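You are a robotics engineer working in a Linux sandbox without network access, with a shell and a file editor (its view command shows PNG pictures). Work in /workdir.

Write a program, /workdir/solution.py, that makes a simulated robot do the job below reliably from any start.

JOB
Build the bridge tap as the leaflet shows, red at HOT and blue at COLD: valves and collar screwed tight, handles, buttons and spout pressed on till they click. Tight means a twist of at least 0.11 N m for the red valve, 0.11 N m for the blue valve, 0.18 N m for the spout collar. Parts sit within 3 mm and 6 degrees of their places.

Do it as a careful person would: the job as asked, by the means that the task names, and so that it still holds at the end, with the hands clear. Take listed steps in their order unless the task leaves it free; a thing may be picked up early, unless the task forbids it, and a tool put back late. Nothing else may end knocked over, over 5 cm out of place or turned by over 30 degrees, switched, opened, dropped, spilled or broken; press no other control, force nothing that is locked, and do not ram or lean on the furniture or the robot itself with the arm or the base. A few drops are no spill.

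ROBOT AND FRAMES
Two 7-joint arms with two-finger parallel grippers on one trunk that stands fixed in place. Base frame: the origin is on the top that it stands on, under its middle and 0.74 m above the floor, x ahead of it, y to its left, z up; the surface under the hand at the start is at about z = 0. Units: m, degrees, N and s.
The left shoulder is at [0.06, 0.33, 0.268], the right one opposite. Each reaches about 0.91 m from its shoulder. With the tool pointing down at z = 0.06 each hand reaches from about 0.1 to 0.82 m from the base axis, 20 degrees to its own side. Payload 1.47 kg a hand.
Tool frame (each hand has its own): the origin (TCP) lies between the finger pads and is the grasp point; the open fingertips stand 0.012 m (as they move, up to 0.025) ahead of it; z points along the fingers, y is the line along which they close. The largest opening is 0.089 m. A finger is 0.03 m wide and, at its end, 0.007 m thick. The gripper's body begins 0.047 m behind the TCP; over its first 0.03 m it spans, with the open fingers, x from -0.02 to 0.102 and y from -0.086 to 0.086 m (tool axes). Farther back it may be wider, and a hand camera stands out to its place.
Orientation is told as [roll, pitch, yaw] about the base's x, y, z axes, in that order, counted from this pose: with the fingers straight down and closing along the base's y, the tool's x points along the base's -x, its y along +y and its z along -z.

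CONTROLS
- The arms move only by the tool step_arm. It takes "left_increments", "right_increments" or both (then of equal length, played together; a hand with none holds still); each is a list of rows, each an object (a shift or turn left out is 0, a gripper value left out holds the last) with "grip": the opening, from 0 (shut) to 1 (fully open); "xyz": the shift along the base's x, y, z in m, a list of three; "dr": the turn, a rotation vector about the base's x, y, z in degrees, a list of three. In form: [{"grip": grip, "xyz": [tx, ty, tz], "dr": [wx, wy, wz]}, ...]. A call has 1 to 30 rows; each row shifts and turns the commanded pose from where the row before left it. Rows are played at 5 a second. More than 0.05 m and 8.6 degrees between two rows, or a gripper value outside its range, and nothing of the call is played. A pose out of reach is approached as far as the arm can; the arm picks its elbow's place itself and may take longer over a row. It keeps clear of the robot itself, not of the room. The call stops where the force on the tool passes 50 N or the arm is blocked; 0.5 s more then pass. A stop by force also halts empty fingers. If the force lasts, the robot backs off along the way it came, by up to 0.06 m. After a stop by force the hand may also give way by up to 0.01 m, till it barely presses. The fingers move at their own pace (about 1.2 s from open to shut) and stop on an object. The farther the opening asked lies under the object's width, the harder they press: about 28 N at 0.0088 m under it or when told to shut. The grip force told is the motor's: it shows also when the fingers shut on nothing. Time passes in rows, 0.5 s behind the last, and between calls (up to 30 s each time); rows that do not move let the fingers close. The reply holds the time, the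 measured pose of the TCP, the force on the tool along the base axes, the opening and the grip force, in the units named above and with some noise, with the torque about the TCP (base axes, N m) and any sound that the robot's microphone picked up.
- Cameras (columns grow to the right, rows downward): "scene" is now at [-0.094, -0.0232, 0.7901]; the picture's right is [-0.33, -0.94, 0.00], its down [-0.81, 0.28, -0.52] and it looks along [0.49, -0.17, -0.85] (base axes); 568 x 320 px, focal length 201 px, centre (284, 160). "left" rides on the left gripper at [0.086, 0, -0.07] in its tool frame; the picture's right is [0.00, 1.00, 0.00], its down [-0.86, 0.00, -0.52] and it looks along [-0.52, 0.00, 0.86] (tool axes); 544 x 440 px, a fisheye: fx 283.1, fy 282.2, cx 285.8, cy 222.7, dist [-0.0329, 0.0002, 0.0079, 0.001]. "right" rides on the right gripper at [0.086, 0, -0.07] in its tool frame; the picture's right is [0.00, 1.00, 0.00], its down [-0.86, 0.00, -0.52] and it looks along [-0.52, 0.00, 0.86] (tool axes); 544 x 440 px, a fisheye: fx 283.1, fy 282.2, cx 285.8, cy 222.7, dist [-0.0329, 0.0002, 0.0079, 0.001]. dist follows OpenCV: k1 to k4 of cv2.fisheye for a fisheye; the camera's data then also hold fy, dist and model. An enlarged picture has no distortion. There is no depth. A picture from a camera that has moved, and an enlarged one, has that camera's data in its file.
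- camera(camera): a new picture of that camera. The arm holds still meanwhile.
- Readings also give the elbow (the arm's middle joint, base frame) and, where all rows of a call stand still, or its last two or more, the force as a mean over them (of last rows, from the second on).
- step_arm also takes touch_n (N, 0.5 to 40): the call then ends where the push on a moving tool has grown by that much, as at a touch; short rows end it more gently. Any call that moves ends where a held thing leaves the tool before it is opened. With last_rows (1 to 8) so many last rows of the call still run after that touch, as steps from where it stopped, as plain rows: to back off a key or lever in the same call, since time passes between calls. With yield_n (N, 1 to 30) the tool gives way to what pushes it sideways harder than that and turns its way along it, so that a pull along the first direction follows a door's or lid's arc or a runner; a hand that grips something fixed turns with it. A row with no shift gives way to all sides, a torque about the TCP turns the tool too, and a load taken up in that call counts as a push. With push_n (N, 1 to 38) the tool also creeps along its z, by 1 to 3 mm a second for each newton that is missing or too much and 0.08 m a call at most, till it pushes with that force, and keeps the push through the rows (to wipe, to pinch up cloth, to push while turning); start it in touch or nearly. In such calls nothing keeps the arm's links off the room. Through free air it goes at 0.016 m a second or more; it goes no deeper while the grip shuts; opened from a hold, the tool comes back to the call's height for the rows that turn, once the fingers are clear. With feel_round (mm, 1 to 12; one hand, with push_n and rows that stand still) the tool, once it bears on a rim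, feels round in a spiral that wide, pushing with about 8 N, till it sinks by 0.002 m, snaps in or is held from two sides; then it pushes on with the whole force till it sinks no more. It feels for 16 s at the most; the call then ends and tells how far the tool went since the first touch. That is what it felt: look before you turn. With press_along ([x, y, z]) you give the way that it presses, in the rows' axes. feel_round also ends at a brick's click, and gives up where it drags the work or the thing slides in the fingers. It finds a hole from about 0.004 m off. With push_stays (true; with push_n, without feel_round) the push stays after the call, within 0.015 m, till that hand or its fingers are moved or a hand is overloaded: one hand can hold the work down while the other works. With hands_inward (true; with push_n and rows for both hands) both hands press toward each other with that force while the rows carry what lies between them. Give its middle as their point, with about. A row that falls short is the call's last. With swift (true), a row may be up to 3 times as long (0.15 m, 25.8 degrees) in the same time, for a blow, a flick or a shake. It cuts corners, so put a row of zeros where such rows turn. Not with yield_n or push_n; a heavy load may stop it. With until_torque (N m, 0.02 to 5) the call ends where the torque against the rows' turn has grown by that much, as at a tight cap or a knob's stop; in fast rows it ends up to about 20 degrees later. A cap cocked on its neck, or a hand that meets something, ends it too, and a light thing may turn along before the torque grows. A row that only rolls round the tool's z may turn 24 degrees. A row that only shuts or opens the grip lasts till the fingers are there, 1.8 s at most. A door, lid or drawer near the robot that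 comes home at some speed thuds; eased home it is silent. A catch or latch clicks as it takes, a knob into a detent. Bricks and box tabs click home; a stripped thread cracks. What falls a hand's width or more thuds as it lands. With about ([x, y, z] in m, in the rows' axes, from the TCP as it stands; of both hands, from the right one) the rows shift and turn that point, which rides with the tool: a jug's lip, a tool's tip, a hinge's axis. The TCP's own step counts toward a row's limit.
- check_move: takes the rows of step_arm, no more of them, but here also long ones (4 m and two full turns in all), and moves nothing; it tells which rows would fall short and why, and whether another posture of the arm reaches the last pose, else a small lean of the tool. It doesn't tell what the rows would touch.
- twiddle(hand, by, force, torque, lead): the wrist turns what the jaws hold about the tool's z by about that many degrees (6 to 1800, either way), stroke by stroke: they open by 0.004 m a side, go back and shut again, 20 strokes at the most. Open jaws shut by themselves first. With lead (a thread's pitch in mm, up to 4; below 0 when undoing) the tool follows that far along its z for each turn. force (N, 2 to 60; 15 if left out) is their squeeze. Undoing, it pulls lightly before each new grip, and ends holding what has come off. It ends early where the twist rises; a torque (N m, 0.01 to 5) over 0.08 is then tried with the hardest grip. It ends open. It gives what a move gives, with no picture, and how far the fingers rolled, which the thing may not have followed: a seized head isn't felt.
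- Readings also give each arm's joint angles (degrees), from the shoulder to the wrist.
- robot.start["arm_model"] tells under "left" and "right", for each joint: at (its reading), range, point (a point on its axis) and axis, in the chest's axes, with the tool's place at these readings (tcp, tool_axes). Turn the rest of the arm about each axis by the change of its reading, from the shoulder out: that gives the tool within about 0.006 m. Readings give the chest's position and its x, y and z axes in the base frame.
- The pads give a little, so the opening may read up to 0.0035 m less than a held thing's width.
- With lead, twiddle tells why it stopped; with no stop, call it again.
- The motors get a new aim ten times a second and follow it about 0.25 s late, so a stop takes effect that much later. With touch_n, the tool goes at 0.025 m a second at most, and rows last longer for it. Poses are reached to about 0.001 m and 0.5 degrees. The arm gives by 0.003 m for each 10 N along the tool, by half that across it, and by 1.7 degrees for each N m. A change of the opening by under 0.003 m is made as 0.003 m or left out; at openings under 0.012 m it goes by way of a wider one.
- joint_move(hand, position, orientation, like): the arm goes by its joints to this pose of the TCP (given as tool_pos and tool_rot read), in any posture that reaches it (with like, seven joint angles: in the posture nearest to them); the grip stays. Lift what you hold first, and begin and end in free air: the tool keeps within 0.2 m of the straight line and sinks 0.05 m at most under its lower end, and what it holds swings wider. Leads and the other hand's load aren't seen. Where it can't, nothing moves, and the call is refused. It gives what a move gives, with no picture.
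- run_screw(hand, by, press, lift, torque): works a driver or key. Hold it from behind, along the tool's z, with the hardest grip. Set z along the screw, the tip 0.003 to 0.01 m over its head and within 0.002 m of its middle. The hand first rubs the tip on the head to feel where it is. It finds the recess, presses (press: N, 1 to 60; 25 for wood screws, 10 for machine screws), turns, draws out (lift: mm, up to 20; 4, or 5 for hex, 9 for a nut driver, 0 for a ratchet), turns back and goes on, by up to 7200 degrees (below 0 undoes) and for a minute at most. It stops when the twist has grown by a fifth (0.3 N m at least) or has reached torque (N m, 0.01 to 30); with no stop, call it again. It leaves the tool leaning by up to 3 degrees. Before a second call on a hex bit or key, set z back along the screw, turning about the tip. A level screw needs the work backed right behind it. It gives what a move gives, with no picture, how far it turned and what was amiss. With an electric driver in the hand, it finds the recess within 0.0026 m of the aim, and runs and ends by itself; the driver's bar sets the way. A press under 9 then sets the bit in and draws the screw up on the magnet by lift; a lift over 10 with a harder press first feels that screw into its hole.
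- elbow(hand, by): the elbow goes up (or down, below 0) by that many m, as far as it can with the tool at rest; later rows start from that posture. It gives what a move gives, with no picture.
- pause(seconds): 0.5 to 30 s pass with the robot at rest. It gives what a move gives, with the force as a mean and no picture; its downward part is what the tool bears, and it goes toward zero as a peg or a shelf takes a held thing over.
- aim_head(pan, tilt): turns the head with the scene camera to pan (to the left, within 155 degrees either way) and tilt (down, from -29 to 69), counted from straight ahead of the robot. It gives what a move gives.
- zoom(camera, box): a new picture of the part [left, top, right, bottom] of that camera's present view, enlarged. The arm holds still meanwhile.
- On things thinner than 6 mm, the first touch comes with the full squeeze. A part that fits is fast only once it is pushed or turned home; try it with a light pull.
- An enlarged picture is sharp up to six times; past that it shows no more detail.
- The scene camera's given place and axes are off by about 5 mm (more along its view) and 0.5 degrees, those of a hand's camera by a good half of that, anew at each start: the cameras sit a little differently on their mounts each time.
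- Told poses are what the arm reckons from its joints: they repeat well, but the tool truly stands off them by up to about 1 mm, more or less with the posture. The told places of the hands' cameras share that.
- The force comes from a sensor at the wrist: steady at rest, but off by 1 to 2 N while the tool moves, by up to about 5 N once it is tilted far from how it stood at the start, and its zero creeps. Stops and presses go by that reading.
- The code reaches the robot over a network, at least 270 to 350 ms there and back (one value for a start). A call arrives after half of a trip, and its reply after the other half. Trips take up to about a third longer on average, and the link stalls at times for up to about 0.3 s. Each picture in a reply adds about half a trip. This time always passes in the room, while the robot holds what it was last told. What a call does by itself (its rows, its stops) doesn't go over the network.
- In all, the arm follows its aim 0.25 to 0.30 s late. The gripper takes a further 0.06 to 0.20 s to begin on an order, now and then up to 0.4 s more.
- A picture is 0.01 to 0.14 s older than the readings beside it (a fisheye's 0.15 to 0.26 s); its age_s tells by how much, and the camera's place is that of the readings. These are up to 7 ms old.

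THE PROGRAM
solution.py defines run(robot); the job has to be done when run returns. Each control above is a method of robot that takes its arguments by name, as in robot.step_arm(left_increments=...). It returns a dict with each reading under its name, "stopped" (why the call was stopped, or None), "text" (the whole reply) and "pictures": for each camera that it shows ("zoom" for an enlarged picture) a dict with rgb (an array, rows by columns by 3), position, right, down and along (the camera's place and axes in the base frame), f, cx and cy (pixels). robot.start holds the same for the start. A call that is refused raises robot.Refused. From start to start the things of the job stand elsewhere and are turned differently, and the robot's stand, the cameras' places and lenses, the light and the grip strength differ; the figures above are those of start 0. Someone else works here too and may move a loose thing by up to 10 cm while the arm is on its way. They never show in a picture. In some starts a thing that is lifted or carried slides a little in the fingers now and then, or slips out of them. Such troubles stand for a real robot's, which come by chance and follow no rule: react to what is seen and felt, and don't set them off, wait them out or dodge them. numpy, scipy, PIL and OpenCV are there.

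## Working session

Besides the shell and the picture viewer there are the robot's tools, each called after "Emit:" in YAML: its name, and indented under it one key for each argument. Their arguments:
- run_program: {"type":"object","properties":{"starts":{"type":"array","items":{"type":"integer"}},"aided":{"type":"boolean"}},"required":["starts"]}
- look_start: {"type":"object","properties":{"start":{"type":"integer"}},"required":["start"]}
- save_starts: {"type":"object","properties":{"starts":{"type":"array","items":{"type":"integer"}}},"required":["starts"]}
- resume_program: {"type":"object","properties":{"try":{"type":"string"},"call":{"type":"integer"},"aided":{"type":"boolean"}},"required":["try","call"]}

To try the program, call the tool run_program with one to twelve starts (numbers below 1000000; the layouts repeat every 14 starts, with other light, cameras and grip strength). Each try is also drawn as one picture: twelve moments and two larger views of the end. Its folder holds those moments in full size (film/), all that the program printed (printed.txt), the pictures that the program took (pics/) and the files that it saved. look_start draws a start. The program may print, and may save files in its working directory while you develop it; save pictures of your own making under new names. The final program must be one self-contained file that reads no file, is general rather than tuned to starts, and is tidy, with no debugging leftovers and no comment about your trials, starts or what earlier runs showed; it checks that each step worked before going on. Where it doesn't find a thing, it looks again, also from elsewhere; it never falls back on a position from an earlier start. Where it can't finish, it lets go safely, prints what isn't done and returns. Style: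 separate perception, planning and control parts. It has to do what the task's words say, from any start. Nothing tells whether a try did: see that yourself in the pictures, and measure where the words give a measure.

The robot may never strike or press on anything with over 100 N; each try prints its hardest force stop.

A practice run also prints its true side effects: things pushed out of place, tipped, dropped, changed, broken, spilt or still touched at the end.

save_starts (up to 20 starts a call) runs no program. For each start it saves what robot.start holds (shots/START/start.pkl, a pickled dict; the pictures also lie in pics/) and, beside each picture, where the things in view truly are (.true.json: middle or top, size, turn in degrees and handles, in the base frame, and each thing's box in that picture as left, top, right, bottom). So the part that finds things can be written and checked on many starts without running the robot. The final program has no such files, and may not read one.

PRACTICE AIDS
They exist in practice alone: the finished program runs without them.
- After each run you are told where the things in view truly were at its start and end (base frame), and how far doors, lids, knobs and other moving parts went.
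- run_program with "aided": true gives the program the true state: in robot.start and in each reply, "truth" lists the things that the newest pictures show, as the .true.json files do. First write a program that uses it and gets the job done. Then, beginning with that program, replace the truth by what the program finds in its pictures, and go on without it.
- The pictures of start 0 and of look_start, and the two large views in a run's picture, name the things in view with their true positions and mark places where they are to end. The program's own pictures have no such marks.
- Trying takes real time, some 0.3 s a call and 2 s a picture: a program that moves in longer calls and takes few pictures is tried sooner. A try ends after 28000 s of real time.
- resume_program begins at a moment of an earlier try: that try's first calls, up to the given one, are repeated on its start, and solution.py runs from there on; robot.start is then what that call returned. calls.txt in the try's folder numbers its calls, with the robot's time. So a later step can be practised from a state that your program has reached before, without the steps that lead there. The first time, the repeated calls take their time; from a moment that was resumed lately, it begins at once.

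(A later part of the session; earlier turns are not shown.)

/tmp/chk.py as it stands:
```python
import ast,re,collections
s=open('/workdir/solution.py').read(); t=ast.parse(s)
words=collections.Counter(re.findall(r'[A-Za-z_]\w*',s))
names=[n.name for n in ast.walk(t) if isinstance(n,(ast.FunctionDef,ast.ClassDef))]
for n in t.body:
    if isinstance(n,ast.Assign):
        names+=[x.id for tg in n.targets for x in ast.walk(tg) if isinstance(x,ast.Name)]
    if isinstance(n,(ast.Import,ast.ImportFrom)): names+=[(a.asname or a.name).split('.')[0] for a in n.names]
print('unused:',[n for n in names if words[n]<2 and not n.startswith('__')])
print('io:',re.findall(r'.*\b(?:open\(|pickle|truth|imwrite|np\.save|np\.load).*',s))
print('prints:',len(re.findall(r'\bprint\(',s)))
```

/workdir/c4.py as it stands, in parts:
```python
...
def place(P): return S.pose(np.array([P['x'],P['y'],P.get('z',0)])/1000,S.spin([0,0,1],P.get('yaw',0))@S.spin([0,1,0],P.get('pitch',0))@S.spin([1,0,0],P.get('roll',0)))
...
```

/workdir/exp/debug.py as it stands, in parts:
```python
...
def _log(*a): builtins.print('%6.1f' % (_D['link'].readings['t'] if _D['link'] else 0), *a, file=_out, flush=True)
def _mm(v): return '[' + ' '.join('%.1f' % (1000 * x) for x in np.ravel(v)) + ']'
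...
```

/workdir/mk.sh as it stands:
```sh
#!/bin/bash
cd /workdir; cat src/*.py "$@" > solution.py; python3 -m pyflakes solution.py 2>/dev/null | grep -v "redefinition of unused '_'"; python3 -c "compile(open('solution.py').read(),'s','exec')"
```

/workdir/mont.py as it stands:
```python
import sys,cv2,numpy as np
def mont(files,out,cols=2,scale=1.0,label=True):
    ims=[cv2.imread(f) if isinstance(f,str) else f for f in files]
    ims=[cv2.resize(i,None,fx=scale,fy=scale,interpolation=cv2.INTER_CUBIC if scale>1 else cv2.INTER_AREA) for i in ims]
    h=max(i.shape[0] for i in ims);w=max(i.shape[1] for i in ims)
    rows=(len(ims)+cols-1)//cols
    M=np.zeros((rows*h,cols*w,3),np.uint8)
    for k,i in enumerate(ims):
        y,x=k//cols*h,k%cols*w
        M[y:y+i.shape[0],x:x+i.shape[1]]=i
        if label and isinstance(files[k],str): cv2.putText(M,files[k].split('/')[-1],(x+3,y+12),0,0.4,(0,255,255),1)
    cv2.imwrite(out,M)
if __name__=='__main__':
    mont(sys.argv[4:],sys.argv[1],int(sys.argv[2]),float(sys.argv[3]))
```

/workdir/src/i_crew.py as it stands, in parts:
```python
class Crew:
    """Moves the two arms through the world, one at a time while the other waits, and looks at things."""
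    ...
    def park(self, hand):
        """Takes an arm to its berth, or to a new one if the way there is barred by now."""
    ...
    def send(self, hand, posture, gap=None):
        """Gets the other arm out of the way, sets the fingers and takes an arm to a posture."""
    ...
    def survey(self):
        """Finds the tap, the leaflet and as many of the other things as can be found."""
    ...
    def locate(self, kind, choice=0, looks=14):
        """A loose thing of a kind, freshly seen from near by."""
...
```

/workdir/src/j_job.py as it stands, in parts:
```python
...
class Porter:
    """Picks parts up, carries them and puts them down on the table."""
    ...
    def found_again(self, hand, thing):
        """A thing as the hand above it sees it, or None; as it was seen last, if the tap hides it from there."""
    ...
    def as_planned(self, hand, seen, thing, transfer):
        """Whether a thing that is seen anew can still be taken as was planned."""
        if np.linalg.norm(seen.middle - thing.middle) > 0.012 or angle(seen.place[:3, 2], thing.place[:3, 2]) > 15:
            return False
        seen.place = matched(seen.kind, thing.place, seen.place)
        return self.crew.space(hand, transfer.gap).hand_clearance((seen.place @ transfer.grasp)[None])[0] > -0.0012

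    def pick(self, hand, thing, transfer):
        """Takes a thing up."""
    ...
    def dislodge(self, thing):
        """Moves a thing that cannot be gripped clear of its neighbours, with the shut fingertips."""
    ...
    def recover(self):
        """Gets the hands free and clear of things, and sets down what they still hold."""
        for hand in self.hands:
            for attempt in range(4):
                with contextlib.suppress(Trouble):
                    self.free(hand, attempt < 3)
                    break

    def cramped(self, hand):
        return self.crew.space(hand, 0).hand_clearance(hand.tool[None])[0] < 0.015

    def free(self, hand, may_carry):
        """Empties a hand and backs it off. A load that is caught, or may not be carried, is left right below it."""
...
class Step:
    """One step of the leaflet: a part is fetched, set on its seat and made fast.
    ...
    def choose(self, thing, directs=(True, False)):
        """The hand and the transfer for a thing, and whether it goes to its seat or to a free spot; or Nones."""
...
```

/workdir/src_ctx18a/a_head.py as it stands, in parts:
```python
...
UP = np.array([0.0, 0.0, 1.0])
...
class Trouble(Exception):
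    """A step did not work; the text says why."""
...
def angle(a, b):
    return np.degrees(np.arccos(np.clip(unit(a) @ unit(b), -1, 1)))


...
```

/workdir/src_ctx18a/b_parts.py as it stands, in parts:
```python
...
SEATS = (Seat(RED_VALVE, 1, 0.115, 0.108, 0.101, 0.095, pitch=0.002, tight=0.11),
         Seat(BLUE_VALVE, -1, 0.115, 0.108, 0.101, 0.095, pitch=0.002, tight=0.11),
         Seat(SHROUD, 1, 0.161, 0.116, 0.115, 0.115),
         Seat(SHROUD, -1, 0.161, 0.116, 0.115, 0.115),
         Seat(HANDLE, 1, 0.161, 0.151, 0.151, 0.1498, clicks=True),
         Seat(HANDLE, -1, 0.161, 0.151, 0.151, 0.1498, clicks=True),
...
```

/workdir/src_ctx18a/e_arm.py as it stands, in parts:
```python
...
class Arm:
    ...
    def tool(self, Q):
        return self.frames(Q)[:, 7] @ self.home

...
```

```bash
cd /workdir; cp solution_plain_065.py solution.py; for s in 0 1 3 5; do echo "--- $s"; awk '/=====/{p=1} p' runs/071_start$s/out.txt | grep -vE " held | again" | sed "s/  */ /g;s/'//g" | sed -E 's/^( ?[0-9.]+ view [^s]*s).*(nylon bush[^,|]* [0-9.]+).*/\1 \2/; t; s/^( ?[0-9.]+ view [^s]*s).*/\1 -/' | cut -c1-130; done
```

```text
--- 0
 83.5 ===== nylon bush
 97.0 view 20 1.5s nylon bush 1.75
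 97.0 plan [271.4 -339.5 12.5] tilt 0 right RELAY>0 cost 2.0 gap 42.0 lean 15/15 3.5s
 115.2 view 21 2.0s nylon bush 1.64
 125.1 picked gap 0.0287 27.3
 132.6 REFUSED joint_move was refused: it found no way there; nothing moved
 132.6 REFUSED joint_move was refused: it found no way there; nothing moved
 132.6 REFUSED joint_move was refused: it found no way there; nothing moved
 151.2 let go [286.8 -294.8 52.5] tilt 45 lowest 34.8
 168.3 INJECT board [286.8 -294.8 52.5] 0.004
 178.3 view 23 1.3s nylon bush 1.70
 182.7 view 24 1.5s nylon bush 1.77
 206.5 reconsider [25, 26, 27] nylon bush tilt 0 -> (tilt 0, [285.7 -296.3 42.0], 1.50) 8.3s
 206.5 LOCATED tilt 0 truth ([285.0 -296.0 43.0], [-0.7 0.3 1.0], 0)
 222.7 SWEEP right push lean 75 [25.3 25.4 0.0]
 243.5 INJECT pushed under
 252.8 view 28 1.6s nylon bush 0.58
 257.7 view 29 1.2s -
 279.6 reconsider [30, 31, 32] nylon bush tilt 0 -> (tilt 0, [300.8 -267.7 42.0], 1.50) 8.0s
 279.6 LOCATED tilt 0 truth ([301.0 -268.0 43.0], [0.2 -0.3 1.0], 0)
 279.6 NO PLAN [300.8 -267.7 42.0] 85.2s
 279.6 DRAG [300.8 -267.7 42.0]
 322.8 reconsider [33] nylon bush tilt 0 -> (tilt 0, [300.8 -270.2 42.0], 1.50) 0.3s
 322.8 SWEEP right push lean 45 [-17.0 -17.0 0.0]
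 345.1 view 34 1.5s nylon bush 1.76
 375.7 reconsider [35, 36, 37] nylon bush tilt 0 -> (tilt 0, [283.1 -287.4 42.0], 1.50) 7.3s
 375.7 LOCATED tilt 0 truth ([282.0 -287.0 43.0], [-1.1 0.4 1.0], 0)
 375.7 plan [283.1 -287.4 42.0] tilt 0 right RELAY>0 cost 2.2 gap 42.0 lean 15/15 2.4s
 395.6 reconsider [38] nylon bush tilt 0 -> (tilt 0, [282.3 -287.1 42.0], 1.50) 0.2s
 405.1 picked gap 0.0287 28.1
 409.1 REFUSED joint_move was refused: it found no way there; nothing moved
 411.4 REFUSED joint_move was refused: it found no way there; nothing moved
 427.6 let go [421.2 -532.7 11.4] tilt 0 lowest -1.1
 435.8 OFF THE BOARD nylon bush
 444.4 END troubles 0 MB [313, 177] cpu 163
--- 1
 100.9 ===== nylon bush
 114.1 view 23 0.8s nylon bush 1.76
 114.1 plan [535.0 -323.6 12.5] tilt 0 right RELAY>0 cost 0.6 gap 42.0 lean 0/0 2.2s
 123.6 view 24 0.8s nylon bush 1.69
 132.5 picked gap 0.0292 28.1
 142.7 let go [264.9 -89.1 52.0] tilt 45 lowest 34.2
 159.8 INJECT board [264.9 -89.1 52.0] 0.004
 168.3 view 26 10.7s -
 183.5 view (27, 28, 29, 30) 5.7s nylon bush(fallen) 0.70
 195.2 view 31 0.5s -
 208.9 reconsider [32, 33, 34] nylon bush tilt 81 -> None 6.8s
 208.9 LOCATED None truth ([252.0 -92.0 43.0], [-332.6 160.0 28.6], 0)
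 208.9 UNDER
 228.9 view 35 1.0s nylon bush 0.47
 241.9 view 36 11.4s -
 268.9 reconsider [37, 38] nylon bush tilt 0 -> (tilt 0, [250.3 -91.1 42.0], 1.50) 5.7s
 268.9 LOCATED tilt 0 truth ([252.0 -92.0 43.0], [1.7 -0.9 1.0], 0)
 283.7 SWEEP right push lean 30 [-20.7 0.0 -0.0]
 302.9 INJECT pushed under
 310.7 view 39 1.5s nylon bush(fallen) 0.70
 315.3 view 40 5.6s -
 335.9 reconsider [41, 42, 43] nylon bush tilt 81 -> None 7.3s
 335.9 LOCATED None truth ([223.0 -25.0 43.0], [-84.3 136.0 28.6], 0)
 349.4 view 44 5.5s -
 349.4 UNDER
 349.4 slow route [ 10. -5. -6. 131. 23. 77. -140.] [131. -9. 10. 151. 140. -49. -54.] 3.6s [0.03 0.03]
 369.2 view 45 1.6s nylon bush 1.69
 369.2 NOWAY [125. -9. 16. 151. 141. -49. -55.] [ 94. -1. -4. 119. -21. 86. 142.] 15.5s [0.03 0.03]
 409.5 view 46 1.2s -
 446.5 reconsider [47, 48, 49] nylon bush tilt 0 -> (tilt 0, [223.2 -24.9 42.0], 1.50) 7.1s
 446.5 LOCATED tilt 0 truth ([223.0 -25.0 43.0], [-0.2 -0.1 1.0], 0)
 446.5 NO PLAN [223.2 -24.9 42.0] 88.6s
 446.5 DRAG [223.2 -24.9 42.0]
 482.4 reconsider [50] nylon bush tilt 0 -> (tilt 0, [223.0 -24.4 42.0], 1.50) 0.4s
 482.4 SWEEP left push lean 60 [-24.0 0.0 0.0]
 501.3 view 51 2.9s nylon bush 1.80
 522.2 reconsider [52, 53, 54] nylon bush tilt 0 -> (tilt 0, [199.8 -24.2 42.0], 1.50) 11.6s
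 522.2 LOCATED tilt 0 truth ([200.0 -24.0 43.0], [0.2 0.2 1.0], 0)
 522.2 plan [199.8 -24.2 42.0] tilt 0 right RELAY>0 cost 1.3 gap 42.0 lean 15/15 2.0s
 556.5 reconsider [55] nylon bush tilt 0 -> (tilt 0, [198.4 -23.3 42.0], 1.50) 0.4s
 566.3 picked gap 0.0288 27.5
 580.3 let go [374.9 -4.7 11.8] tilt 0 lowest -0.7
 588.5 OFF THE BOARD nylon bush
 599.3 END troubles 0 MB [401, 230] cpu 258
--- 3
 79.5 ===== nylon bush
 89.3 view 19 1.6s nylon bush 1.81
 89.3 plan [420.2 -444.6 12.5] tilt 0 right RELAY>0 cost 0.6 gap 42.0 lean 0/0 1.3s
 103.0 view 20 1.3s nylon bush 1.63
 112.7 picked gap 0.0296 27.9
 126.2 let go [354.2 -262.7 51.8] tilt 45 lowest 34.1
 144.1 INJECT board [354.2 -262.7 51.8] 0.004
 152.7 view 22 2.0s -
 160.0 view (23, 24, 25, 26) 13.5s -
 186.6 view 27 1.2s -
 186.6 UNDER
 198.8 view 28 1.6s nylon bush 0.46
 212.7 view 29 2.7s -
 231.4 reconsider [30, 31] nylon bush tilt 0 -> (tilt 0, [346.1 -276.6 42.0], 1.50) 5.4s
 231.4 LOCATED tilt 0 truth ([347.0 -276.0 43.0], [0.9 0.6 1.0], 0)
 246.7 SWEEP right push lean 30 [-13.8 -13.9 -0.0]
 265.1 INJECT pushed under
 273.6 view 32 11.0s -
 288.8 view (33, 34, 35, 36) 4.7s nylon bush(fallen) 0.70
 301.0 view 37 0.6s -
 318.1 reconsider [38, 39, 40] nylon bush tilt 81 -> None 6.5s
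 318.1 LOCATED None truth ([356.0 -305.0 43.0], [79.1 327.8 28.6], 0)
 318.1 UNDER
 332.9 view 41 2.2s nylon bush 0.70
 346.4 view 42 1.1s -
 368.6 reconsider [43, 44] nylon bush tilt 0 -> (tilt 0, [355.4 -305.6 42.0], 1.50) 5.0s
 368.6 LOCATED tilt 0 truth ([356.0 -305.0 43.0], [0.6 0.6 1.0], 0)
 368.6 NO PLAN [355.4 -305.6 42.0] 73.1s
 368.6 DRAG [355.4 -305.6 42.0]
 411.7 reconsider [45] nylon bush tilt 0 -> (tilt 0, [354.1 -311.6 42.0], 1.50) 0.2s
 411.7 SWEEP right push lean 60 [-17.5 -30.3 0.0]
 435.5 view 46 1.8s nylon bush 1.76
 457.7 reconsider [47, 48, 49] nylon bush tilt 0 -> (tilt 0, [333.3 -333.9 42.0], 1.50) 7.7s
 457.7 LOCATED tilt 0 truth ([334.0 -334.0 43.0], [0.7 -0.1 1.0], 0)
 457.7 plan [333.3 -333.9 42.0] tilt 0 right RELAY>0 cost 2.1 gap 42.0 lean 15/15 2.1s
 478.1 reconsider [50] nylon bush tilt 0 -> (tilt 0, [335.0 -331.2 42.0], 1.50) 0.3s
 488.5 picked gap 0.0287 28.0
 501.6 let go [303.6 -467.3 12.2] tilt 0 lowest -0.3
 510.2 OFF THE BOARD nylon bush
 516.4 END troubles 0 MB [311, 231] cpu 188
--- 5
 55.5 ===== nylon bush
 72.6 view 15 0.8s nylon bush 1.80
 72.6 plan [388.0 -366.6 12.5] tilt 0 right RELAY>0 cost 0.7 gap 42.0 lean 0/0 2.6s
 82.0 view 16 1.1s nylon bush 1.62
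 91.0 picked gap 0.0296 27.4
 121.6 INJECT board [203.3 -121.6 99.3] 0.004
 129.5 view 18 1.3s nylon bush(fallen) 1.60
 135.1 view 19 1.6s nylon bush(fallen) 1.68
 145.5 slow route [ 59. -5. 3. 129. 29. 74. -130.] [ 79. 49. 48. 81. -60. 89. 137.] 18.6s [0.03 0.0114]
 177.9 reconsider [20, 21, 22] nylon bush tilt 180 -> (tilt 180, [93.8 -202.2 12.5], 1.50) 9.1s
 177.9 LOCATED tilt 180 truth ([93.0 -202.0 13.0], [-0.8 0.2 0.5], 180)
 177.9 SETUP fell off
 177.9 slow route [ 79. 49. 48. 81. -60. 89. 137.] [-45. -15. 0. 105. 0. 88. 0.] 15.1s [0.0114 0.03 ]
 215.8 END troubles 0 MB [310, 230] cpu 75
```

```bash
cd /workdir && cat > exp/leave.py <<'E'


# ---- practice harness: a held part is left right below the hand, then fetched again ----
def _run(robot):
    crew = Crew(robot); crew.survey(); w = crew.world; _D['world'] = w
    def fetch(st):
        seen = None
        for _ in range(4):
            thing, seen = seen or crew.locate(st.kind, 0, 10), None
            hand, tr, direct = st.choose(thing, (False,))
            if hand is None: porter.dislodge(thing); continue
            crew.send(hand, tr.posture, tr.gap); seen = porter.found_again(hand, thing)
            if seen and porter.as_planned(hand, seen, thing, tr):
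                porter.pick(hand, seen, tr); return hand, tr
        raise Trouble('not picked')
    for k, carry in ((9, False), (0, False), (6, True)):
        seat = SEATS[k]; _D['seat'] = seat; porter = Porter(crew); st = Step(porter, seat); _log('=====', seat.name)
        try:
            hand, tr = fetch(st); porter.free(hand, carry)
            _log('LEFT', _mm(hand.tool[:3, 3]), hand.gap, hand.load, hand.force, porter.cramped(hand))
            th = crew.locate(seat.kind, 0, 6); _log('FOUND', _mm(th.middle), 'tilt %.0f' % angle(th.place[:3, 2], UP))
        except Trouble as e:
            _log('FAILED', e); porter.recover()
    for h in crew.hands: crew.park(h)
E
./mk.sh exp/debug.py exp/leave.py
```

```text
(no output)
```

Emit:
run_program:
  starts: [2,5]
  aided: true

```text
start 2: the program ran to its end; ended at 287 s after 154 calls; force stops 0; side effects: none; picture: runs/072_start2/film.png
truly, at the start (base frame, m): valve shroud middle [0.189, -0.573, 0.016], turned 59.0 degrees; valve shroud middle [0.388, -0.447, 0.016], turned 158.0 degrees; nylon bush middle [0.188, -0.452, 0.013], turned 63.0 degrees; red valve middle [0.12, 0.01, 0.012], turned -49.0 degrees; cross handle middle [0.203, 0.194, 0.011], turned 30.0 degrees; red index button middle [0.396, -0.056, 0.008], turned 78.0 degrees; blue valve middle [0.18, 0.077, 0.012], turned 78.0 degrees; cross handle middle [0.382, 0.031, 0.011], turned 180.0 degrees; blue index button middle [0.28, -0.018, 0.008], turned -91.0 degrees; spout collar middle [0.307, -0.355, 0.013], turned -40.0 degrees; swan neck spout middle [0.32, -0.667, 0.092], turned 29.0 degrees; spout block middle [0.309, -0.648, 0.02], turned 29.0 degrees; valve block middle [0.202, 0.005, 0.01], turned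 -100.0 degrees; leaflet middle [0.57, -0.151, 0.133], turned -92.0 degrees
truly, at the end (base frame, m): valve shroud middle [0.189, -0.573, 0.016], turned 59.0 degrees; valve shroud middle [0.388, -0.447, 0.016], turned 158.0 degrees; nylon bush middle [0.188, -0.452, 0.013], turned 63.0 degrees; red valve middle [0.12, 0.011, 0.012], turned -49.0 degrees; cross handle middle [0.203, 0.194, 0.011], turned 30.0 degrees; red index button middle [0.344, -0.056, 0.008], turned -147.0 degrees; blue valve middle [0.18, 0.077, 0.012], turned 78.0 degrees; cross handle middle [0.382, 0.031, 0.011], turned 180.0 degrees; blue index button middle [0.28, -0.018, 0.008], turned -91.0 degrees; spout collar middle [0.307, -0.353, 0.013], turned -41.0 degrees; swan neck spout middle [0.32, -0.667, 0.092], turned 29.0 degrees

start 5: the program ran to its end; ended at 253 s after 125 calls; force stops 0; side effects: none; picture: runs/072_start5/film.png
truly, at the start (base frame, m): valve shroud middle [0.006, -0.539, 0.016], turned -163.0 degrees; valve shroud middle [0.056, -0.176, 0.016], turned 7.0 degrees; nylon bush middle [0.389, -0.366, 0.013], turned 46.0 degrees; red valve middle [0.212, 0.037, 0.041], turned -95.0 degrees; cross handle middle [0.095, 0.207, 0.011], turned 19.0 degrees; red index button middle [0.28, 0.078, 0.008], turned -87.0 degrees; blue valve middle [0.127, 0.092, 0.012], turned 116.0 degrees; cross handle middle [0.457, 0.145, 0.011], turned 69.0 degrees; blue index button middle [0.406, 0.072, 0.008], turned -68.0 degrees; spout collar middle [0.292, -0.344, 0.013], turned -136.0 degrees; swan neck spout middle [0.262, -0.579, 0.092], turned -21.0 degrees; spout block middle [0.27, -0.558, 0.02], turned -21.0 degrees; leaflet middle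 [0.548, -0.243, 0.133], turned -93.0 degrees; valve block middle [0.214, 0.065, 0.01], turned -95.0 degrees
truly, at the end (base frame, m): valve shroud middle [0.006, -0.539, 0.016], turned -163.0 degrees; valve shroud middle [0.056, -0.176, 0.016], turned 7.0 degrees; nylon bush middle [0.389, -0.366, 0.013], turned 46.0 degrees; red valve middle [0.212, 0.037, 0.041], turned -97.0 degrees; cross handle middle [0.095, 0.207, 0.011], turned 19.0 degrees; red index button middle [0.315, 0.075, 0.008], turned -33.0 degrees; blue valve middle [0.127, 0.092, 0.012], turned 116.0 degrees; cross handle middle [0.457, 0.145, 0.011], turned 69.0 degrees; blue index button middle [0.406, 0.072, 0.008], turned -68.0 degrees; spout collar middle [0.291, -0.344, 0.013], turned -135.0 degrees; swan neck spout middle [0.262, -0.579, 0.092], turned -21.0 degrees; spout block middle [0.27, -0.558, 0.02], turned -21.0 degrees
```

```bash
cd /workdir; cp solution_plain_065.py solution.py; for s in 2 5; do echo "--- $s"; awk '/=====/{p=1} p' runs/072_start$s/out.txt | grep -vE " held | again| view " | sed "s/  */ /g;s/'//g" | cut -c1-150; done
```

```text
--- 2
 75.3 ===== spout collar
 87.6 plan [307.5 -355.1 12.7] tilt 0 right RELAY>0 cost 1.5 gap 53.8 lean 15/15 1.0s
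 107.2 picked gap 0.0412 27.8
 117.1 LEFT [322.6 -353.0 69.2] 0.0484 None [ 0.2 0.4 -0.2] False
 154.9 reconsider [24, 25, 26] spout collar tilt 0 -> (tilt 0, [307.7 -352.5 12.7], 1.50) 7.3s
 154.9 FOUND [307.7 -352.5 12.7] tilt 0
 154.9 ===== red valve at HOT
 169.6 plan [119.6 12.2 12.1] tilt 90 right RELAY>90 cost 1.0 gap 39.8 lean 15/105 1.2s
 191.5 picked gap 0.0276 28.4
 201.6 LEFT [133.1 22.0 71.4] 0.0344 None [-0.1 0.3 -0.4] False
 216.7 FOUND [118.7 11.8 12.2] tilt 90
 216.7 ===== red index button at HOT
 228.0 plan [396.8 -55.4 7.8] tilt 0 right RELAY>0 cost 0.6 gap 31.0 lean 0/0 0.7s
 245.3 picked gap 0.0188 27.9
 259.3 let go [344.8 -54.8 7.7] tilt 0 lowest -0.1
 267.3 LEFT [344.3 -55.5 79.7] 0.0308 None [0.1 0.5 0.1] False
 276.4 FOUND [345.3 -55.2 7.8] tilt 0
 287.3 END troubles 0 MB [312, 225] cpu 41
--- 5
 53.1 ===== spout collar
 64.2 plan [290.9 -344.1 12.7] tilt 0 left RELAY>0 cost 1.5 gap 53.8 lean 15/15 2.8s
 96.0 FAILED the spout collar slipped out of the fingers
 96.0 TROUBLE the spout collar slipped out of the fingers [_run, fetch, pick, glide, move, play, checked] call 58
 99.7 ===== red valve at HOT
 112.2 plan [212.3 37.8 41.0] tilt 0 left RELAY>90 cost 3.5 gap 34.8 lean 30/30 65.4s
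 170.2 picked gap 0.0276 28.5
 180.1 LEFT [239.2 36.8 87.9] 0.0344 None [ 0. -0.4 0.4] False
 193.5 FOUND [211.8 37.3 41.0] tilt 0
 193.5 ===== red index button at HOT
 199.6 plan [279.9 78.5 7.8] tilt 0 left RELAY>0 cost 0.7 gap 31.0 lean 0/0 0.8s
 216.5 picked gap 0.0188 28.0
 229.2 let go [314.7 74.6 7.3] tilt 0 lowest -0.5
 238.1 LEFT [314.6 75.5 79.3] 0.0308 None [ 0. -0.3 0. ] False
 244.2 FOUND [314.7 75.4 7.8] tilt 0
 252.9 END troubles 1 MB [310, 181] cpu 104
```

```bash
cd /workdir && cp -r src src_ctx18b && ./mk.sh && python3 /tmp/chk.py; awk 'length>120' solution.py; wc -l solution.py; grep -niE "truth|debug|start ?[0-9]|trial|pickle|open\(" solution.py; cp solution.py solution_plain_073.py
```

```text
unused: []
io: []
prints: 3
3209 solution.py
2960:    def to_open(self, thing):
2977:            options = [(hand, transfer, False) for hand, transfer in self.to_open(thing) if transfer.hold]
```

Emit:
run_program:
  starts: [149,150,151,152,153,154,155,156,157,158]

```text
start 149: the program ran to its end; ended at 1523 s after 864 calls; force stops 0; side effects: none; picture: runs/073_start149/film.png
truly, at the start (base frame, m): valve shroud middle [0.421, -0.497, 0.016], turned 8.0 degrees; valve shroud middle [0.09, -0.718, 0.016], turned 24.0 degrees; nylon bush middle [0.117, -0.629, 0.013], turned 83.0 degrees; red valve middle [0.161, -0.067, 0.014], turned -154.0 degrees; cross handle middle [0.221, 0.141, 0.011], turned -136.0 degrees; red index button middle [0.32, -0.152, 0.008], turned -61.0 degrees; blue valve middle [0.218, 0.003, 0.012], turned 15.0 degrees; cross handle middle [0.371, 0.08, 0.011], turned 64.0 degrees; blue index button middle [0.313, -0.004, 0.008], turned -74.0 degrees; spout collar middle [0.183, -0.48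, 0.013], turned 55.0 degrees; swan neck spout middle [0.359, -0.621, 0.092], turned -34.0 degrees; leaflet middle [0.57, -0.217, 0.133], turned -109.0 degrees; valve block middle [0.18, -0.017, 0.01], turned -66.0 degrees; spout block middle [0.371, -0.603, 0.02], turned -34.0 degrees
truly, at the end (base frame, m): valve shroud middle [0.23, -0.16, 0.131], turned -51.0 degrees; valve shroud middle [0.231, -0.34, 0.131], turned -116.0 degrees; red valve middle [0.23, -0.16, 0.128], turned -100.0 degrees; cross handle middle [0.23, -0.16, 0.161], turned -90.0 degrees; red index button middle [0.23, -0.16, 0.175], turned -91.0 degrees; blue valve middle [0.23, -0.34, 0.128], turned -60.0 degrees; cross handle middle [0.23, -0.34, 0.161], turned 0.0 degrees; blue index button middle [0.23, -0.34, 0.175], turned -119.0 degrees; spout collar middle [0.23, -0.25, 0.132], turned 119.0 degrees; swan neck spout middle [0.181, -0.25, 0.199], turned -90.0 degrees; leaflet middle [0.57, -0.217, 0.133], turned -109.0 degrees
Setback with the blue valve at COLD: the blue valve did not come between the fingers as it should.
Setback with the cross handle at COLD: the cross handle slipped out of the fingers.
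Setback with the nylon bush: the nylon bush slipped out of the fingers.
The tap is built.

start 150: the program ran to its end; ended at 330 s after 156 calls; force stops 0; side effects: none; picture: runs/073_start150/film.png
truly, at the start (base frame, m): valve shroud middle [0.161, -0.06, 0.016], turned 126.0 degrees; valve shroud middle [0.346, -0.181, 0.016], turned -164.0 degrees; nylon bush middle [0.155, -0.212, 0.013], turned -19.0 degrees; red valve middle [0.141, 0.142, 0.012], turned -26.0 degrees; cross handle middle [0.29, 0.396, 0.011], turned 110.0 degrees; red index button middle [0.141, 0.004, 0.008], turned 96.0 degrees; blue valve middle [0.275, 0.291, 0.012], turned 28.0 degrees; cross handle middle [0.407, 0.347, 0.011], turned 66.0 degrees; blue index button middle [0.354, 0.252, 0.008], turned -123.0 degrees; spout collar middle [0.199, -0.324, 0.013], turned -38.0 degrees; swan neck spout middle [0.356, -0.465, 0.092], turned 14.0 degrees; leaflet middle [0.556, -0.026, 0.133], turned -101.0 degrees; valve block middle [0.259, 0.223, 0.01], turned -67.0 degrees
truly, at the end (base frame, m): valve shroud middle [0.161, -0.06, 0.016], turned 126.0 degrees; valve shroud middle [0.346, -0.181, 0.016], turned -164.0 degrees; nylon bush middle [0.155, -0.212, 0.013], turned -19.0 degrees; red valve middle [0.12, 0.272, 0.012], turned -65.0 degrees; cross handle middle [0.29, 0.396, 0.011], turned 110.0 degrees; red index button middle [0.141, 0.004, 0.008], turned 96.0 degrees; blue valve middle [0.275, 0.291, 0.012], turned 28.0 degrees; cross handle middle [0.407, 0.347, 0.011], turned 66.0 degrees; blue index button middle [0.354, 0.252, 0.008], turned -123.0 degrees; spout collar middle [0.199, -0.324, 0.013], turned -38.0 degrees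; swan neck spout middle [0.356, -0.465, 0.092], turned 14.0 degrees
Setback with the red valve at HOT: the red valve at HOT is not on its seat.
Setback with the red valve at HOT: the red valve cannot be reached.
Setback with the red valve at HOT: the red valve cannot be reached.
Setback with the red valve at HOT: the red valve cannot be reached.
Setback with the red valve at HOT: the red valve cannot be reached.
Setback with the red valve at HOT: the red valve cannot be reached.
Setback with the red valve at HOT: the red valve cannot be reached.
Setback with the red valve at HOT: the red valve cannot be reached.
Setback with the red valve at HOT: the red valve cannot be reached.
Stopped because the red valve cannot be reached. Not done: red valve at HOT, blue valve at COLD, valve shroud at HOT, valve shroud at COLD, cross handle at HOT, cross handle at COLD, red index button at HOT, blue index button at COLD, nylon bush, spout collar, swan neck spout.

start 151: the program ran to its end; ended at 1457 s after 862 calls; force stops 0; side effects: none; picture: runs/073_start151/film.png
truly, at the start (base frame, m): valve shroud middle [0.308, -0.295, 0.016], turned -93.0 degrees; valve shroud middle [0.089, -0.664, 0.016], turned 180.0 degrees; nylon bush middle [0.181, -0.491, 0.013], turned 1.0 degrees; red valve middle [0.105, -0.072, 0.012], turned -35.0 degrees; cross handle middle [0.172, 0.173, 0.011], turned 58.0 degrees; red index button middle [0.305, -0.091, 0.008], turned 160.0 degrees; blue valve middle [0.118, -0.014, 0.012], turned -149.0 degrees; cross handle middle [0.376, 0.07, 0.011], turned -27.0 degrees; blue index button middle [0.241, -0.096, 0.008], turned 171.0 degrees; spout collar middle [0.297, -0.407, 0.013], turned 65.0 degrees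; swan neck spout middle [0.259, -0.687, 0.092], turned 6.0 degrees; spout block middle [0.256, -0.665, 0.02], turned 6.0 degrees; leaflet middle [0.466, -0.224, 0.133], turned -84.0 degrees; valve block middle [0.2, 0.0, 0.01], turned -90.0 degrees
truly, at the end (base frame, m): valve shroud middle [0.23, -0.341, 0.131], turned 5.0 degrees; valve shroud middle [0.23, -0.161, 0.131], turned -38.0 degrees; nylon bush middle [0.23, -0.251, 0.127], turned 82.0 degrees; red valve middle [0.23, -0.16, 0.128], turned -40.0 degrees; cross handle middle [0.23, -0.34, 0.161], turned 180.0 degrees; red index button middle [0.23, -0.16, 0.175], turned 141.0 degrees; blue valve middle [0.23, -0.34, 0.128], turned -160.0 degrees; cross handle middle [0.23, -0.16, 0.161], turned -90.0 degrees; blue index button middle [0.23, -0.34, 0.175], turned 71.0 degrees; spout collar middle [0.23, -0.25, 0.133], turned 123.0 degrees; swan neck spout middle [0.181, -0.249, 0.199], turned -91.0 degrees; leaflet middle [0.466, -0.224, 0.133], turned -84.0 degrees
The tap is built.

start 152: the program ran to its end; ended at 1709 s after 979 calls; force stops 0; side effects: none; picture: runs/073_start152/film.png
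truly, at the start (base frame, m): valve shroud middle [0.116, -0.194, 0.016], turned 114.0 degrees; valve shroud middle [0.069, -0.529, 0.016], turned -103.0 degrees; nylon bush middle [0.122, -0.593, 0.013], turned -84.0 degrees; red valve middle [0.237, -0.079, 0.012], turned -110.0 degrees; cross handle middle [0.153, 0.192, 0.011], turned -176.0 degrees; red index button middle [0.313, -0.226, 0.008], turned -17.0 degrees; blue valve middle [0.144, 0.047, 0.012], turned 167.0 degrees; cross handle middle [0.356, 0.119, 0.011], turned -104.0 degrees; blue index button middle [0.279, 0.005, 0.008], turned -103.0 degrees; spout collar middle [0.377, -0.463, 0.013], turned -82.0 degrees; swan neck spout middle [0.388, -0.631, 0.092], turned 23.0 degrees; spout block middle [0.38, -0.611, 0.02], turned 23.0 degrees; valve block middle [0.2, 0.0, 0.01], turned -90.0 degrees; leaflet middle [0.559, -0.264, 0.133], turned -91.0 degrees
truly, at the end (base frame, m): valve shroud middle [0.229, -0.34, 0.131], turned 46.0 degrees; valve shroud middle [0.23, -0.16, 0.131], turned 44.0 degrees; nylon bush middle [0.23, -0.25, 0.127], turned -24.0 degrees; red valve middle [0.23, -0.16, 0.128], turned -39.0 degrees; cross handle middle [0.23, -0.34, 0.161], turned 0.0 degrees; red index button middle [0.23, -0.16, 0.175], turned 87.0 degrees; blue valve middle [0.23, -0.34, 0.128], turned -65.0 degrees; cross handle middle [0.23, -0.16, 0.161], turned 180.0 degrees; blue index button middle [0.23, -0.34, 0.175], turned 0.0 degrees; spout collar middle [0.23, -0.25, 0.133], turned -169.0 degrees; swan neck spout middle [0.181, -0.25, 0.199], turned -90.0 degrees; leaflet middle [0.559, -0.264, 0.133], turned -91.0 degrees
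Setback with the red index button at HOT: the red index button at HOT did not go in.
Setback with the spout collar: the spout collar slipped out of the fingers.
The tap is built.

start 153: the program ran to its end; ended at 1756 s after 1004 calls; force stops 0; side effects: none; picture: runs/073_start153/film.png
truly, at the start (base frame, m): valve shroud middle [0.323, -0.323, 0.016], turned -83.0 degrees; valve shroud middle [0.385, -0.358, 0.016], turned -6.0 degrees; nylon bush middle [0.065, -0.527, 0.013], turned -58.0 degrees; red valve middle [0.115, -0.012, 0.012], turned 59.0 degrees; cross handle middle [0.265, 0.201, 0.011], turned 29.0 degrees; red index button middle [0.331, -0.141, 0.008], turned 74.0 degrees; blue valve middle [0.128, 0.059, 0.012], turned 26.0 degrees; cross handle middle [0.343, 0.026, 0.011], turned -178.0 degrees; blue index button middle [0.381, -0.056, 0.008], turned 143.0 degrees; spout collar middle [0.323, -0.398, 0.013], turned -106.0 degrees; swan neck spout middle [0.326, -0.609, 0.092], turned 14.0 degrees; valve block middle [0.184, 0.01, 0.01], turned -85.0 degrees; leaflet middle [0.582, -0.257, 0.133], turned -91.0 degrees; spout block middle [0.321, -0.587, 0.02], turned 14.0 degrees
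truly, at the end (base frame, m): valve shroud middle [0.23, -0.34, 0.131], turned -125.0 degrees; valve shroud middle [0.231, -0.16, 0.131], turned -151.0 degrees; red valve middle [0.23, -0.16, 0.128], turned -40.0 degrees; cross handle middle [0.23, -0.34, 0.161], turned 180.0 degrees; red index button middle [0.23, -0.16, 0.175], turned 65.0 degrees; blue valve middle [0.23, -0.34, 0.128], turned -40.0 degrees; cross handle middle [0.23, -0.16, 0.161], turned 180.0 degrees; blue index button middle [0.23, -0.34, 0.175], turned -1.0 degrees; spout collar middle [0.23, -0.25, 0.133], turned -36.0 degrees; swan neck spout middle [0.181, -0.251, 0.199], turned -89.0 degrees; leaflet middle [0.582, -0.257, 0.133], turned -91.0 degrees
Setback with the blue valve at COLD: the blue valve did not come between the fingers as it should.
Setback with the valve shroud at HOT: the valve shroud slipped out of the fingers.
Setback with the spout collar: the spout collar slipped out of the fingers.
The tap is built.

start 154: the program ran to its end; ended at 1331 s after 759 calls; force stops 0; side effects: none; picture: runs/073_start154/film.png
truly, at the start (base frame, m): valve shroud middle [0.413, -0.673, 0.016], turned -138.0 degrees; valve shroud middle [0.315, -0.503, 0.016], turned 49.0 degrees; nylon bush middle [0.271, -0.341, 0.013], turned -16.0 degrees; red valve middle [0.173, -0.208, 0.012], turned -105.0 degrees; cross handle middle [0.067, -0.176, 0.011], turned -37.0 degrees; red index button middle [0.294, -0.117, 0.008], turned -53.0 degrees; blue valve middle [0.138, -0.073, 0.012], turned -141.0 degrees; cross handle middle [0.125, 0.043, 0.011], turned -45.0 degrees; blue index button middle [0.303, -0.062, 0.008], turned 56.0 degrees; spout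 collar middle [0.413, -0.165, 0.013], turned -97.0 degrees; swan neck spout middle [0.719, -0.425, 0.092], turned 45.0 degrees; leaflet middle [0.534, -0.062, 0.133], turned -47.0 degrees; spout block middle [0.703, -0.41, 0.02], turned 45.0 degrees
truly, at the end (base frame, m): valve shroud middle [0.403, -0.361, 0.131], turned -113.0 degrees; valve shroud middle [0.276, -0.233, 0.131], turned 74.0 degrees; nylon bush middle [0.34, -0.297, 0.127], turned 170.0 degrees; red valve middle [0.276, -0.233, 0.128], turned 17.0 degrees; cross handle middle [0.276, -0.233, 0.161], turned 135.0 degrees; red index button middle [0.276, -0.233, 0.175], turned -47.0 degrees; blue valve middle [0.403, -0.361, 0.128], turned -174.0 degrees; cross handle middle [0.403, -0.361, 0.161], turned -135.0 degrees; blue index button middle [0.403, -0.361, 0.175], turned -3.0 degrees; spout collar middle [0.339, -0.297, 0.133], turned -106.0 degrees; swan neck spout middle [0.304, -0.331, 0.199], turned -46.0 degrees
The tap is built.

start 155: the program ran to its end; ended at 1148 s after 663 calls; force stops 0; side effects: none; picture: runs/073_start155/film.png
truly, at the start (base frame, m): valve shroud middle [0.108, -0.185, 0.016], turned 39.0 degrees; valve shroud middle [0.371, -0.097, 0.016], turned 42.0 degrees; nylon bush middle [0.535, -0.325, 0.013], turned 41.0 degrees; red valve middle [0.113, 0.092, 0.012], turned -107.0 degrees; cross handle middle [0.226, 0.371, 0.011], turned -83.0 degrees; red index button middle [0.299, 0.042, 0.008], turned -1.0 degrees; blue valve middle [0.115, 0.192, 0.012], turned -179.0 degrees; cross handle middle [0.379, 0.111, 0.011], turned 74.0 degrees; blue index button middle [0.291, 0.095, 0.008], turned -177.0 degrees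; spout collar middle [0.305, -0.199, 0.013], turned 147.0 degrees; swan neck spout middle [0.219, -0.471, 0.092], turned -35.0 degrees; leaflet middle [0.573, 0.011, 0.133], turned -81.0 degrees; spout block middle [0.231, -0.453, 0.02], turned -35.0 degrees; valve block middle [0.2, 0.2, 0.01], turned -90.0 degrees
truly, at the end (base frame, m): valve shroud middle [0.231, -0.14, 0.131], turned 58.0 degrees; valve shroud middle [0.231, 0.04, 0.131], turned 21.0 degrees; nylon bush middle [0.23, -0.05, 0.127], turned 100.0 degrees; red valve middle [0.23, 0.04, 0.128], turned -120.0 degrees; cross handle middle [0.23, -0.14, 0.161], turned 0.0 degrees; red index button middle [0.23, 0.04, 0.175], turned -21.0 degrees; blue valve middle [0.23, -0.14, 0.128], turned -62.0 degrees; cross handle middle [0.23, 0.04, 0.161], turned 90.0 degrees; blue index button middle [0.23, -0.14, 0.175], turned -164.0 degrees; spout collar middle [0.23, -0.05, 0.133], turned 170.0 degrees; swan neck spout middle [0.181, -0.052, 0.199], turned -88.0 degrees; spout block middle [0.231, -0.453, 0.02], turned -35.0 degrees
The tap is built.

start 156: the program ran to its end; ended at 1618 s after 908 calls; force stops 0; side effects: none; picture: runs/073_start156/film.png
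truly, at the start (base frame, m): valve shroud middle [0.189, -0.573, 0.016], turned 59.0 degrees; valve shroud middle [0.388, -0.446, 0.016], turned 158.0 degrees; nylon bush middle [0.188, -0.452, 0.013], turned 63.0 degrees; red valve middle [0.12, 0.01, 0.012], turned -49.0 degrees; cross handle middle [0.203, 0.194, 0.011], turned 30.0 degrees; red index button middle [0.396, -0.056, 0.008], turned 78.0 degrees; blue valve middle [0.18, 0.077, 0.012], turned 78.0 degrees; cross handle middle [0.382, 0.032, 0.011], turned 180.0 degrees; blue index button middle [0.28, -0.018, 0.008], turned -91.0 degrees; spout collar middle [0.307, -0.354, 0.013], turned -40.0 degrees; swan neck spout middle [0.32, -0.667, 0.092], turned 29.0 degrees; spout block middle [0.309, -0.648, 0.02], turned 29.0 degrees; valve block middle [0.202, 0.006, 0.01], turned -100.0 degrees; leaflet middle [0.57, -0.151, 0.133], turned -92.0 degrees
truly, at the end (base frame, m): valve shroud middle [0.231, -0.16, 0.131], turned -161.0 degrees; valve shroud middle [0.231, -0.34, 0.131], turned 17.0 degrees; nylon bush middle [0.231, -0.25, 0.127], turned -38.0 degrees; red valve middle [0.23, -0.16, 0.128], turned -120.0 degrees; cross handle middle [0.23, -0.16, 0.161], turned 0.0 degrees; red index button middle [0.23, -0.16, 0.175], turned 58.0 degrees; blue valve middle [0.23, -0.34, 0.128], turned -60.0 degrees; cross handle middle [0.23, -0.34, 0.161], turned 0.0 degrees; blue index button middle [0.23, -0.34, 0.175], turned -30.0 degrees; spout collar middle [0.23, -0.25, 0.133], turned -2.0 degrees; swan neck spout middle [0.181, -0.249, 0.199], turned -91.0 degrees; leaflet middle [0.57, -0.151, 0.133], turned -92.0 degrees
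Setback with the valve shroud at HOT: the valve shroud did not come between the fingers as it should.
The tap is built.

start 157: the program ran to its end; ended at 1511 s after 866 calls; force stops 0; side effects: none; picture: runs/073_start157/film.png
truly, at the start (base frame, m): valve shroud middle [0.39, -0.142, 0.016], turned -138.0 degrees; valve shroud middle [0.599, -0.341, 0.016], turned 57.0 degrees; nylon bush middle [0.421, -0.445, 0.013], turned -55.0 degrees; red valve middle [0.223, -0.179, 0.012], turned 111.0 degrees; cross handle middle [0.028, -0.208, 0.011], turned 84.0 degrees; red index button middle [0.314, -0.072, 0.008], turned -61.0 degrees; blue valve middle [0.141, -0.056, 0.012], turned 37.0 degrees; cross handle middle [0.171, 0.032, 0.011], turned 55.0 degrees; blue index button middle [0.213, -0.066, 0.008], turned 149.0 degrees; spout collar middle [0.52, -0.412, 0.013], turned -120.0 degrees; swan neck spout middle [0.618, -0.562, 0.092], turned 23.0 degrees; leaflet middle [0.575, -0.031, 0.133], turned -28.0 degrees
truly, at the end (base frame, m): valve shroud middle [0.276, -0.233, 0.131], turned -152.0 degrees; valve shroud middle [0.404, -0.361, 0.131], turned 42.0 degrees; red valve middle [0.276, -0.233, 0.128], turned 17.0 degrees; cross handle middle [0.403, -0.361, 0.161], turned 45.0 degrees; red index button middle [0.276, -0.233, 0.175], turned -63.0 degrees; blue valve middle [0.403, -0.361, 0.128], turned -35.0 degrees; cross handle middle [0.276, -0.233, 0.161], turned 45.0 degrees; blue index button middle [0.403, -0.361, 0.175], turned 93.0 degrees; spout collar middle [0.339, -0.297, 0.133], turned -127.0 degrees; swan neck spout middle [0.304, -0.332, 0.199], turned -45.0 degrees
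Setback with the red valve at HOT: the red valve slipped out of the fingers.
The tap is built.

start 158: the program ran to its end; ended at 1620 s after 955 calls; force stops 0; side effects: none; picture: runs/073_start158/film.png
truly, at the start (base frame, m): valve shroud middle [0.159, -0.151, 0.016], turned 4.0 degrees; valve shroud middle [0.178, -0.378, 0.016], turned -108.0 degrees; nylon bush middle [0.147, -0.098, 0.013], turned -77.0 degrees; red valve middle [0.12, 0.174, 0.012], turned -142.0 degrees; cross handle middle [0.191, 0.393, 0.011], turned -107.0 degrees; red index button middle [0.309, 0.017, 0.008], turned -170.0 degrees; blue valve middle [0.264, 0.226, 0.012], turned -2.0 degrees; cross handle middle [0.282, 0.297, 0.011], turned -61.0 degrees; blue index button middle [0.305, 0.136, 0.008], turned -6.0 degrees; spout collar middle [0.298, -0.271, 0.013], turned -148.0 degrees; swan neck spout middle [0.362, -0.427, 0.092], turned -27.0 degrees; leaflet middle [0.54, -0.07, 0.133], turned -87.0 degrees; spout block middle [0.371, -0.408, 0.02], turned -27.0 degrees; valve block middle [0.2, 0.2, 0.01], turned -90.0 degrees
truly, at the end (base frame, m): valve shroud middle [0.23, -0.139, 0.131], turned 24.0 degrees; valve shroud middle [0.23, 0.04, 0.131], turned -126.0 degrees; nylon bush middle [0.231, -0.05, 0.127], turned -60.0 degrees; red valve middle [0.23, 0.04, 0.128], turned -107.0 degrees; cross handle middle [0.23, -0.14, 0.161], turned -180.0 degrees; red index button middle [0.23, 0.04, 0.175], turned -140.0 degrees; blue valve middle [0.23, -0.14, 0.128], turned -40.0 degrees; cross handle middle [0.23, 0.04, 0.161], turned -90.0 degrees; blue index button middle [0.23, -0.14, 0.175], turned -25.0 degrees; spout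 collar middle [0.23, -0.05, 0.133], turned -159.0 degrees; swan neck spout middle [0.181, -0.05, 0.199], turned -90.0 degrees
Setback with the red valve at HOT: the red valve slipped out of the fingers.
Setback with the valve shroud at HOT: the valve shroud at HOT does not sit right.
Setback with the red index button at HOT: the red index button slipped out of the fingers.
Setback with the spout collar: the spout collar slipped out of the fingers.
The tap is built.
```

```bash
cd /workdir && cmp solution.py solution_plain_073.py; cat t84.py; ls runs/073_start150 runs/073_start150/pics | head -70; cut -c1-170 runs/073_start150/calls.txt | sed -n 40,125p
```

```text
import sys,glob,os
from mont import mont
import cv2
def pics(r):
    L=[l.split() for l in open(f'runs/{r}/calls.txt')]
    z=[int(l[0]) for l in L if l[3]=='zoom']
    P=sorted(glob.glob(f'runs/{r}/pics/*_zoom.png'),key=lambda p:int(os.path.basename(p).split('_')[0]))
    return dict(zip(z,P))
ims=[]
for spec in sys.argv[1:]:
    r,c,b,a=spec.split(':')
    d=pics(r);ks=sorted(d);i=ks.index(int(c))
    for k in ks[i-int(b):i+int(a)+1]:
        im=cv2.resize(cv2.imread(d[k]),(380,380),interpolation=cv2.INTER_AREA)
        cv2.putText(im,f'{r[4:]} call {k}',(3,14),0,0.5,(0,255,255),1)
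        ims.append(im)
mont(ims,'m.png',4,1.0)
runs/073_start150:
calls.txt
film
film.png
pics
printed.txt
solution.py

runs/073_start150/pics:
000_left.json
000_left.png
000_right.json
000_right.png
000_scene.json
000_scene.png
013_zoom.json
013_zoom.png
016_zoom.json
016_zoom.png
020_zoom.json
020_zoom.png
021_zoom.json
021_zoom.png
022_zoom.json
022_zoom.png
023_zoom.json
023_zoom.png
024_zoom.json
024_zoom.png
037_zoom.json
037_zoom.png
041_zoom.json
041_zoom.png
044_zoom.json
044_zoom.png
045_zoom.json
045_zoom.png
047_zoom.json
047_zoom.png
048_zoom.json
048_zoom.png
049_zoom.json
049_zoom.png
054_zoom.json
054_zoom.png
055_zoom.json
055_zoom.png
056_zoom.json
056_zoom.png
057_zoom.json
057_zoom.png
066_zoom.json
066_zoom.png
067_zoom.json
067_zoom.png
068_zoom.json
068_zoom.png
069_zoom.json
069_zoom.png
074_zoom.json
074_zoom.png
087_zoom.json
087_zoom.png
093_zoom.json
093_zoom.png
104_zoom.json
104_zoom.png
106_zoom.json
106_zoom.png
117_zoom.json
40 55.0 s zoom
41 68.4 s joint_move
42 71.0 s joint_move
43 72.0 s step_arm
44 72.3 s zoom
45 72.8 s zoom
46 73.2 s zoom
47 73.7 s zoom
48 84.7 s joint_move
49 87.5 s joint_move
50 89.3 s step_arm
51 93.2 s joint_move
52 94.2 s step_arm
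53 94.5 s zoom
54 95.0 s zoom
55 95.4 s zoom
56 95.9 s zoom
57 102.4 s joint_move
58 105.1 s joint_move
59 106.1 s step_arm
60 106.4 s zoom
61 111.4 s joint_move
62 113.9 s joint_move
63 114.9 s step_arm
64 117.8 s joint_move
65 120.5 s joint_move
66 122.4 s joint_move
67 123.9 s joint_move
68 125.8 s step_arm
69 127.4 s step_arm
70 127.7 s zoom
71 129.4 s step_arm
72 133.1 s step_arm
73 134.7 s step_arm
74 136.6 s step_arm
75 136.8 s zoom
76 139.0 s joint_move
77 140.3 s joint_move
78 142.1 s joint_move
79 144.4 s joint_move
80 146.1 s joint_move
81 147.7 s joint_move
82 148.7 s step_arm
83 150.9 s step_arm
84 151.2 s zoom
85 152.8 s step_arm
86 153.1 s zoom
87 154.8 s step_arm
88 157.0 s step_arm
89 158.7 s step_arm
90 160.5 s step_arm
91 161.7 s step_arm
92 163.4 s step_arm
93 165.2 s step_arm
94 166.6 s step_arm
95 166.9 s zoom
96 169.2 s step_arm
97 171.0 s step_arm
98 172.5 s joint_move
99 174.1 s joint_move
100 175.6 s joint_move
101 176.7 s step_arm
102 178.3 s step_arm
103 178.6 s zoom
104 180.8 s step_arm
105 182.7 s joint_move
106 183.8 s step_arm
107 184.1 s zoom
108 188.2 s joint_move
109 190.7 s joint_move
110 192.5 s joint_move
111 194.9 s joint_move
112 196.8 s step_arm
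113 199.3 s joint_move
114 201.8 s joint_move
115 202.8 s step_arm
116 203.1 s zoom
117 213.3 s step_arm
118 215.1 s step_arm
119 216.4 s joint_move
120 217.5 s step_arm
121 217.8 s zoom
122 228.1 s step_arm
123 229.9 s step_arm
124 231.2 s joint_move
125 232.2 s step_arm
```

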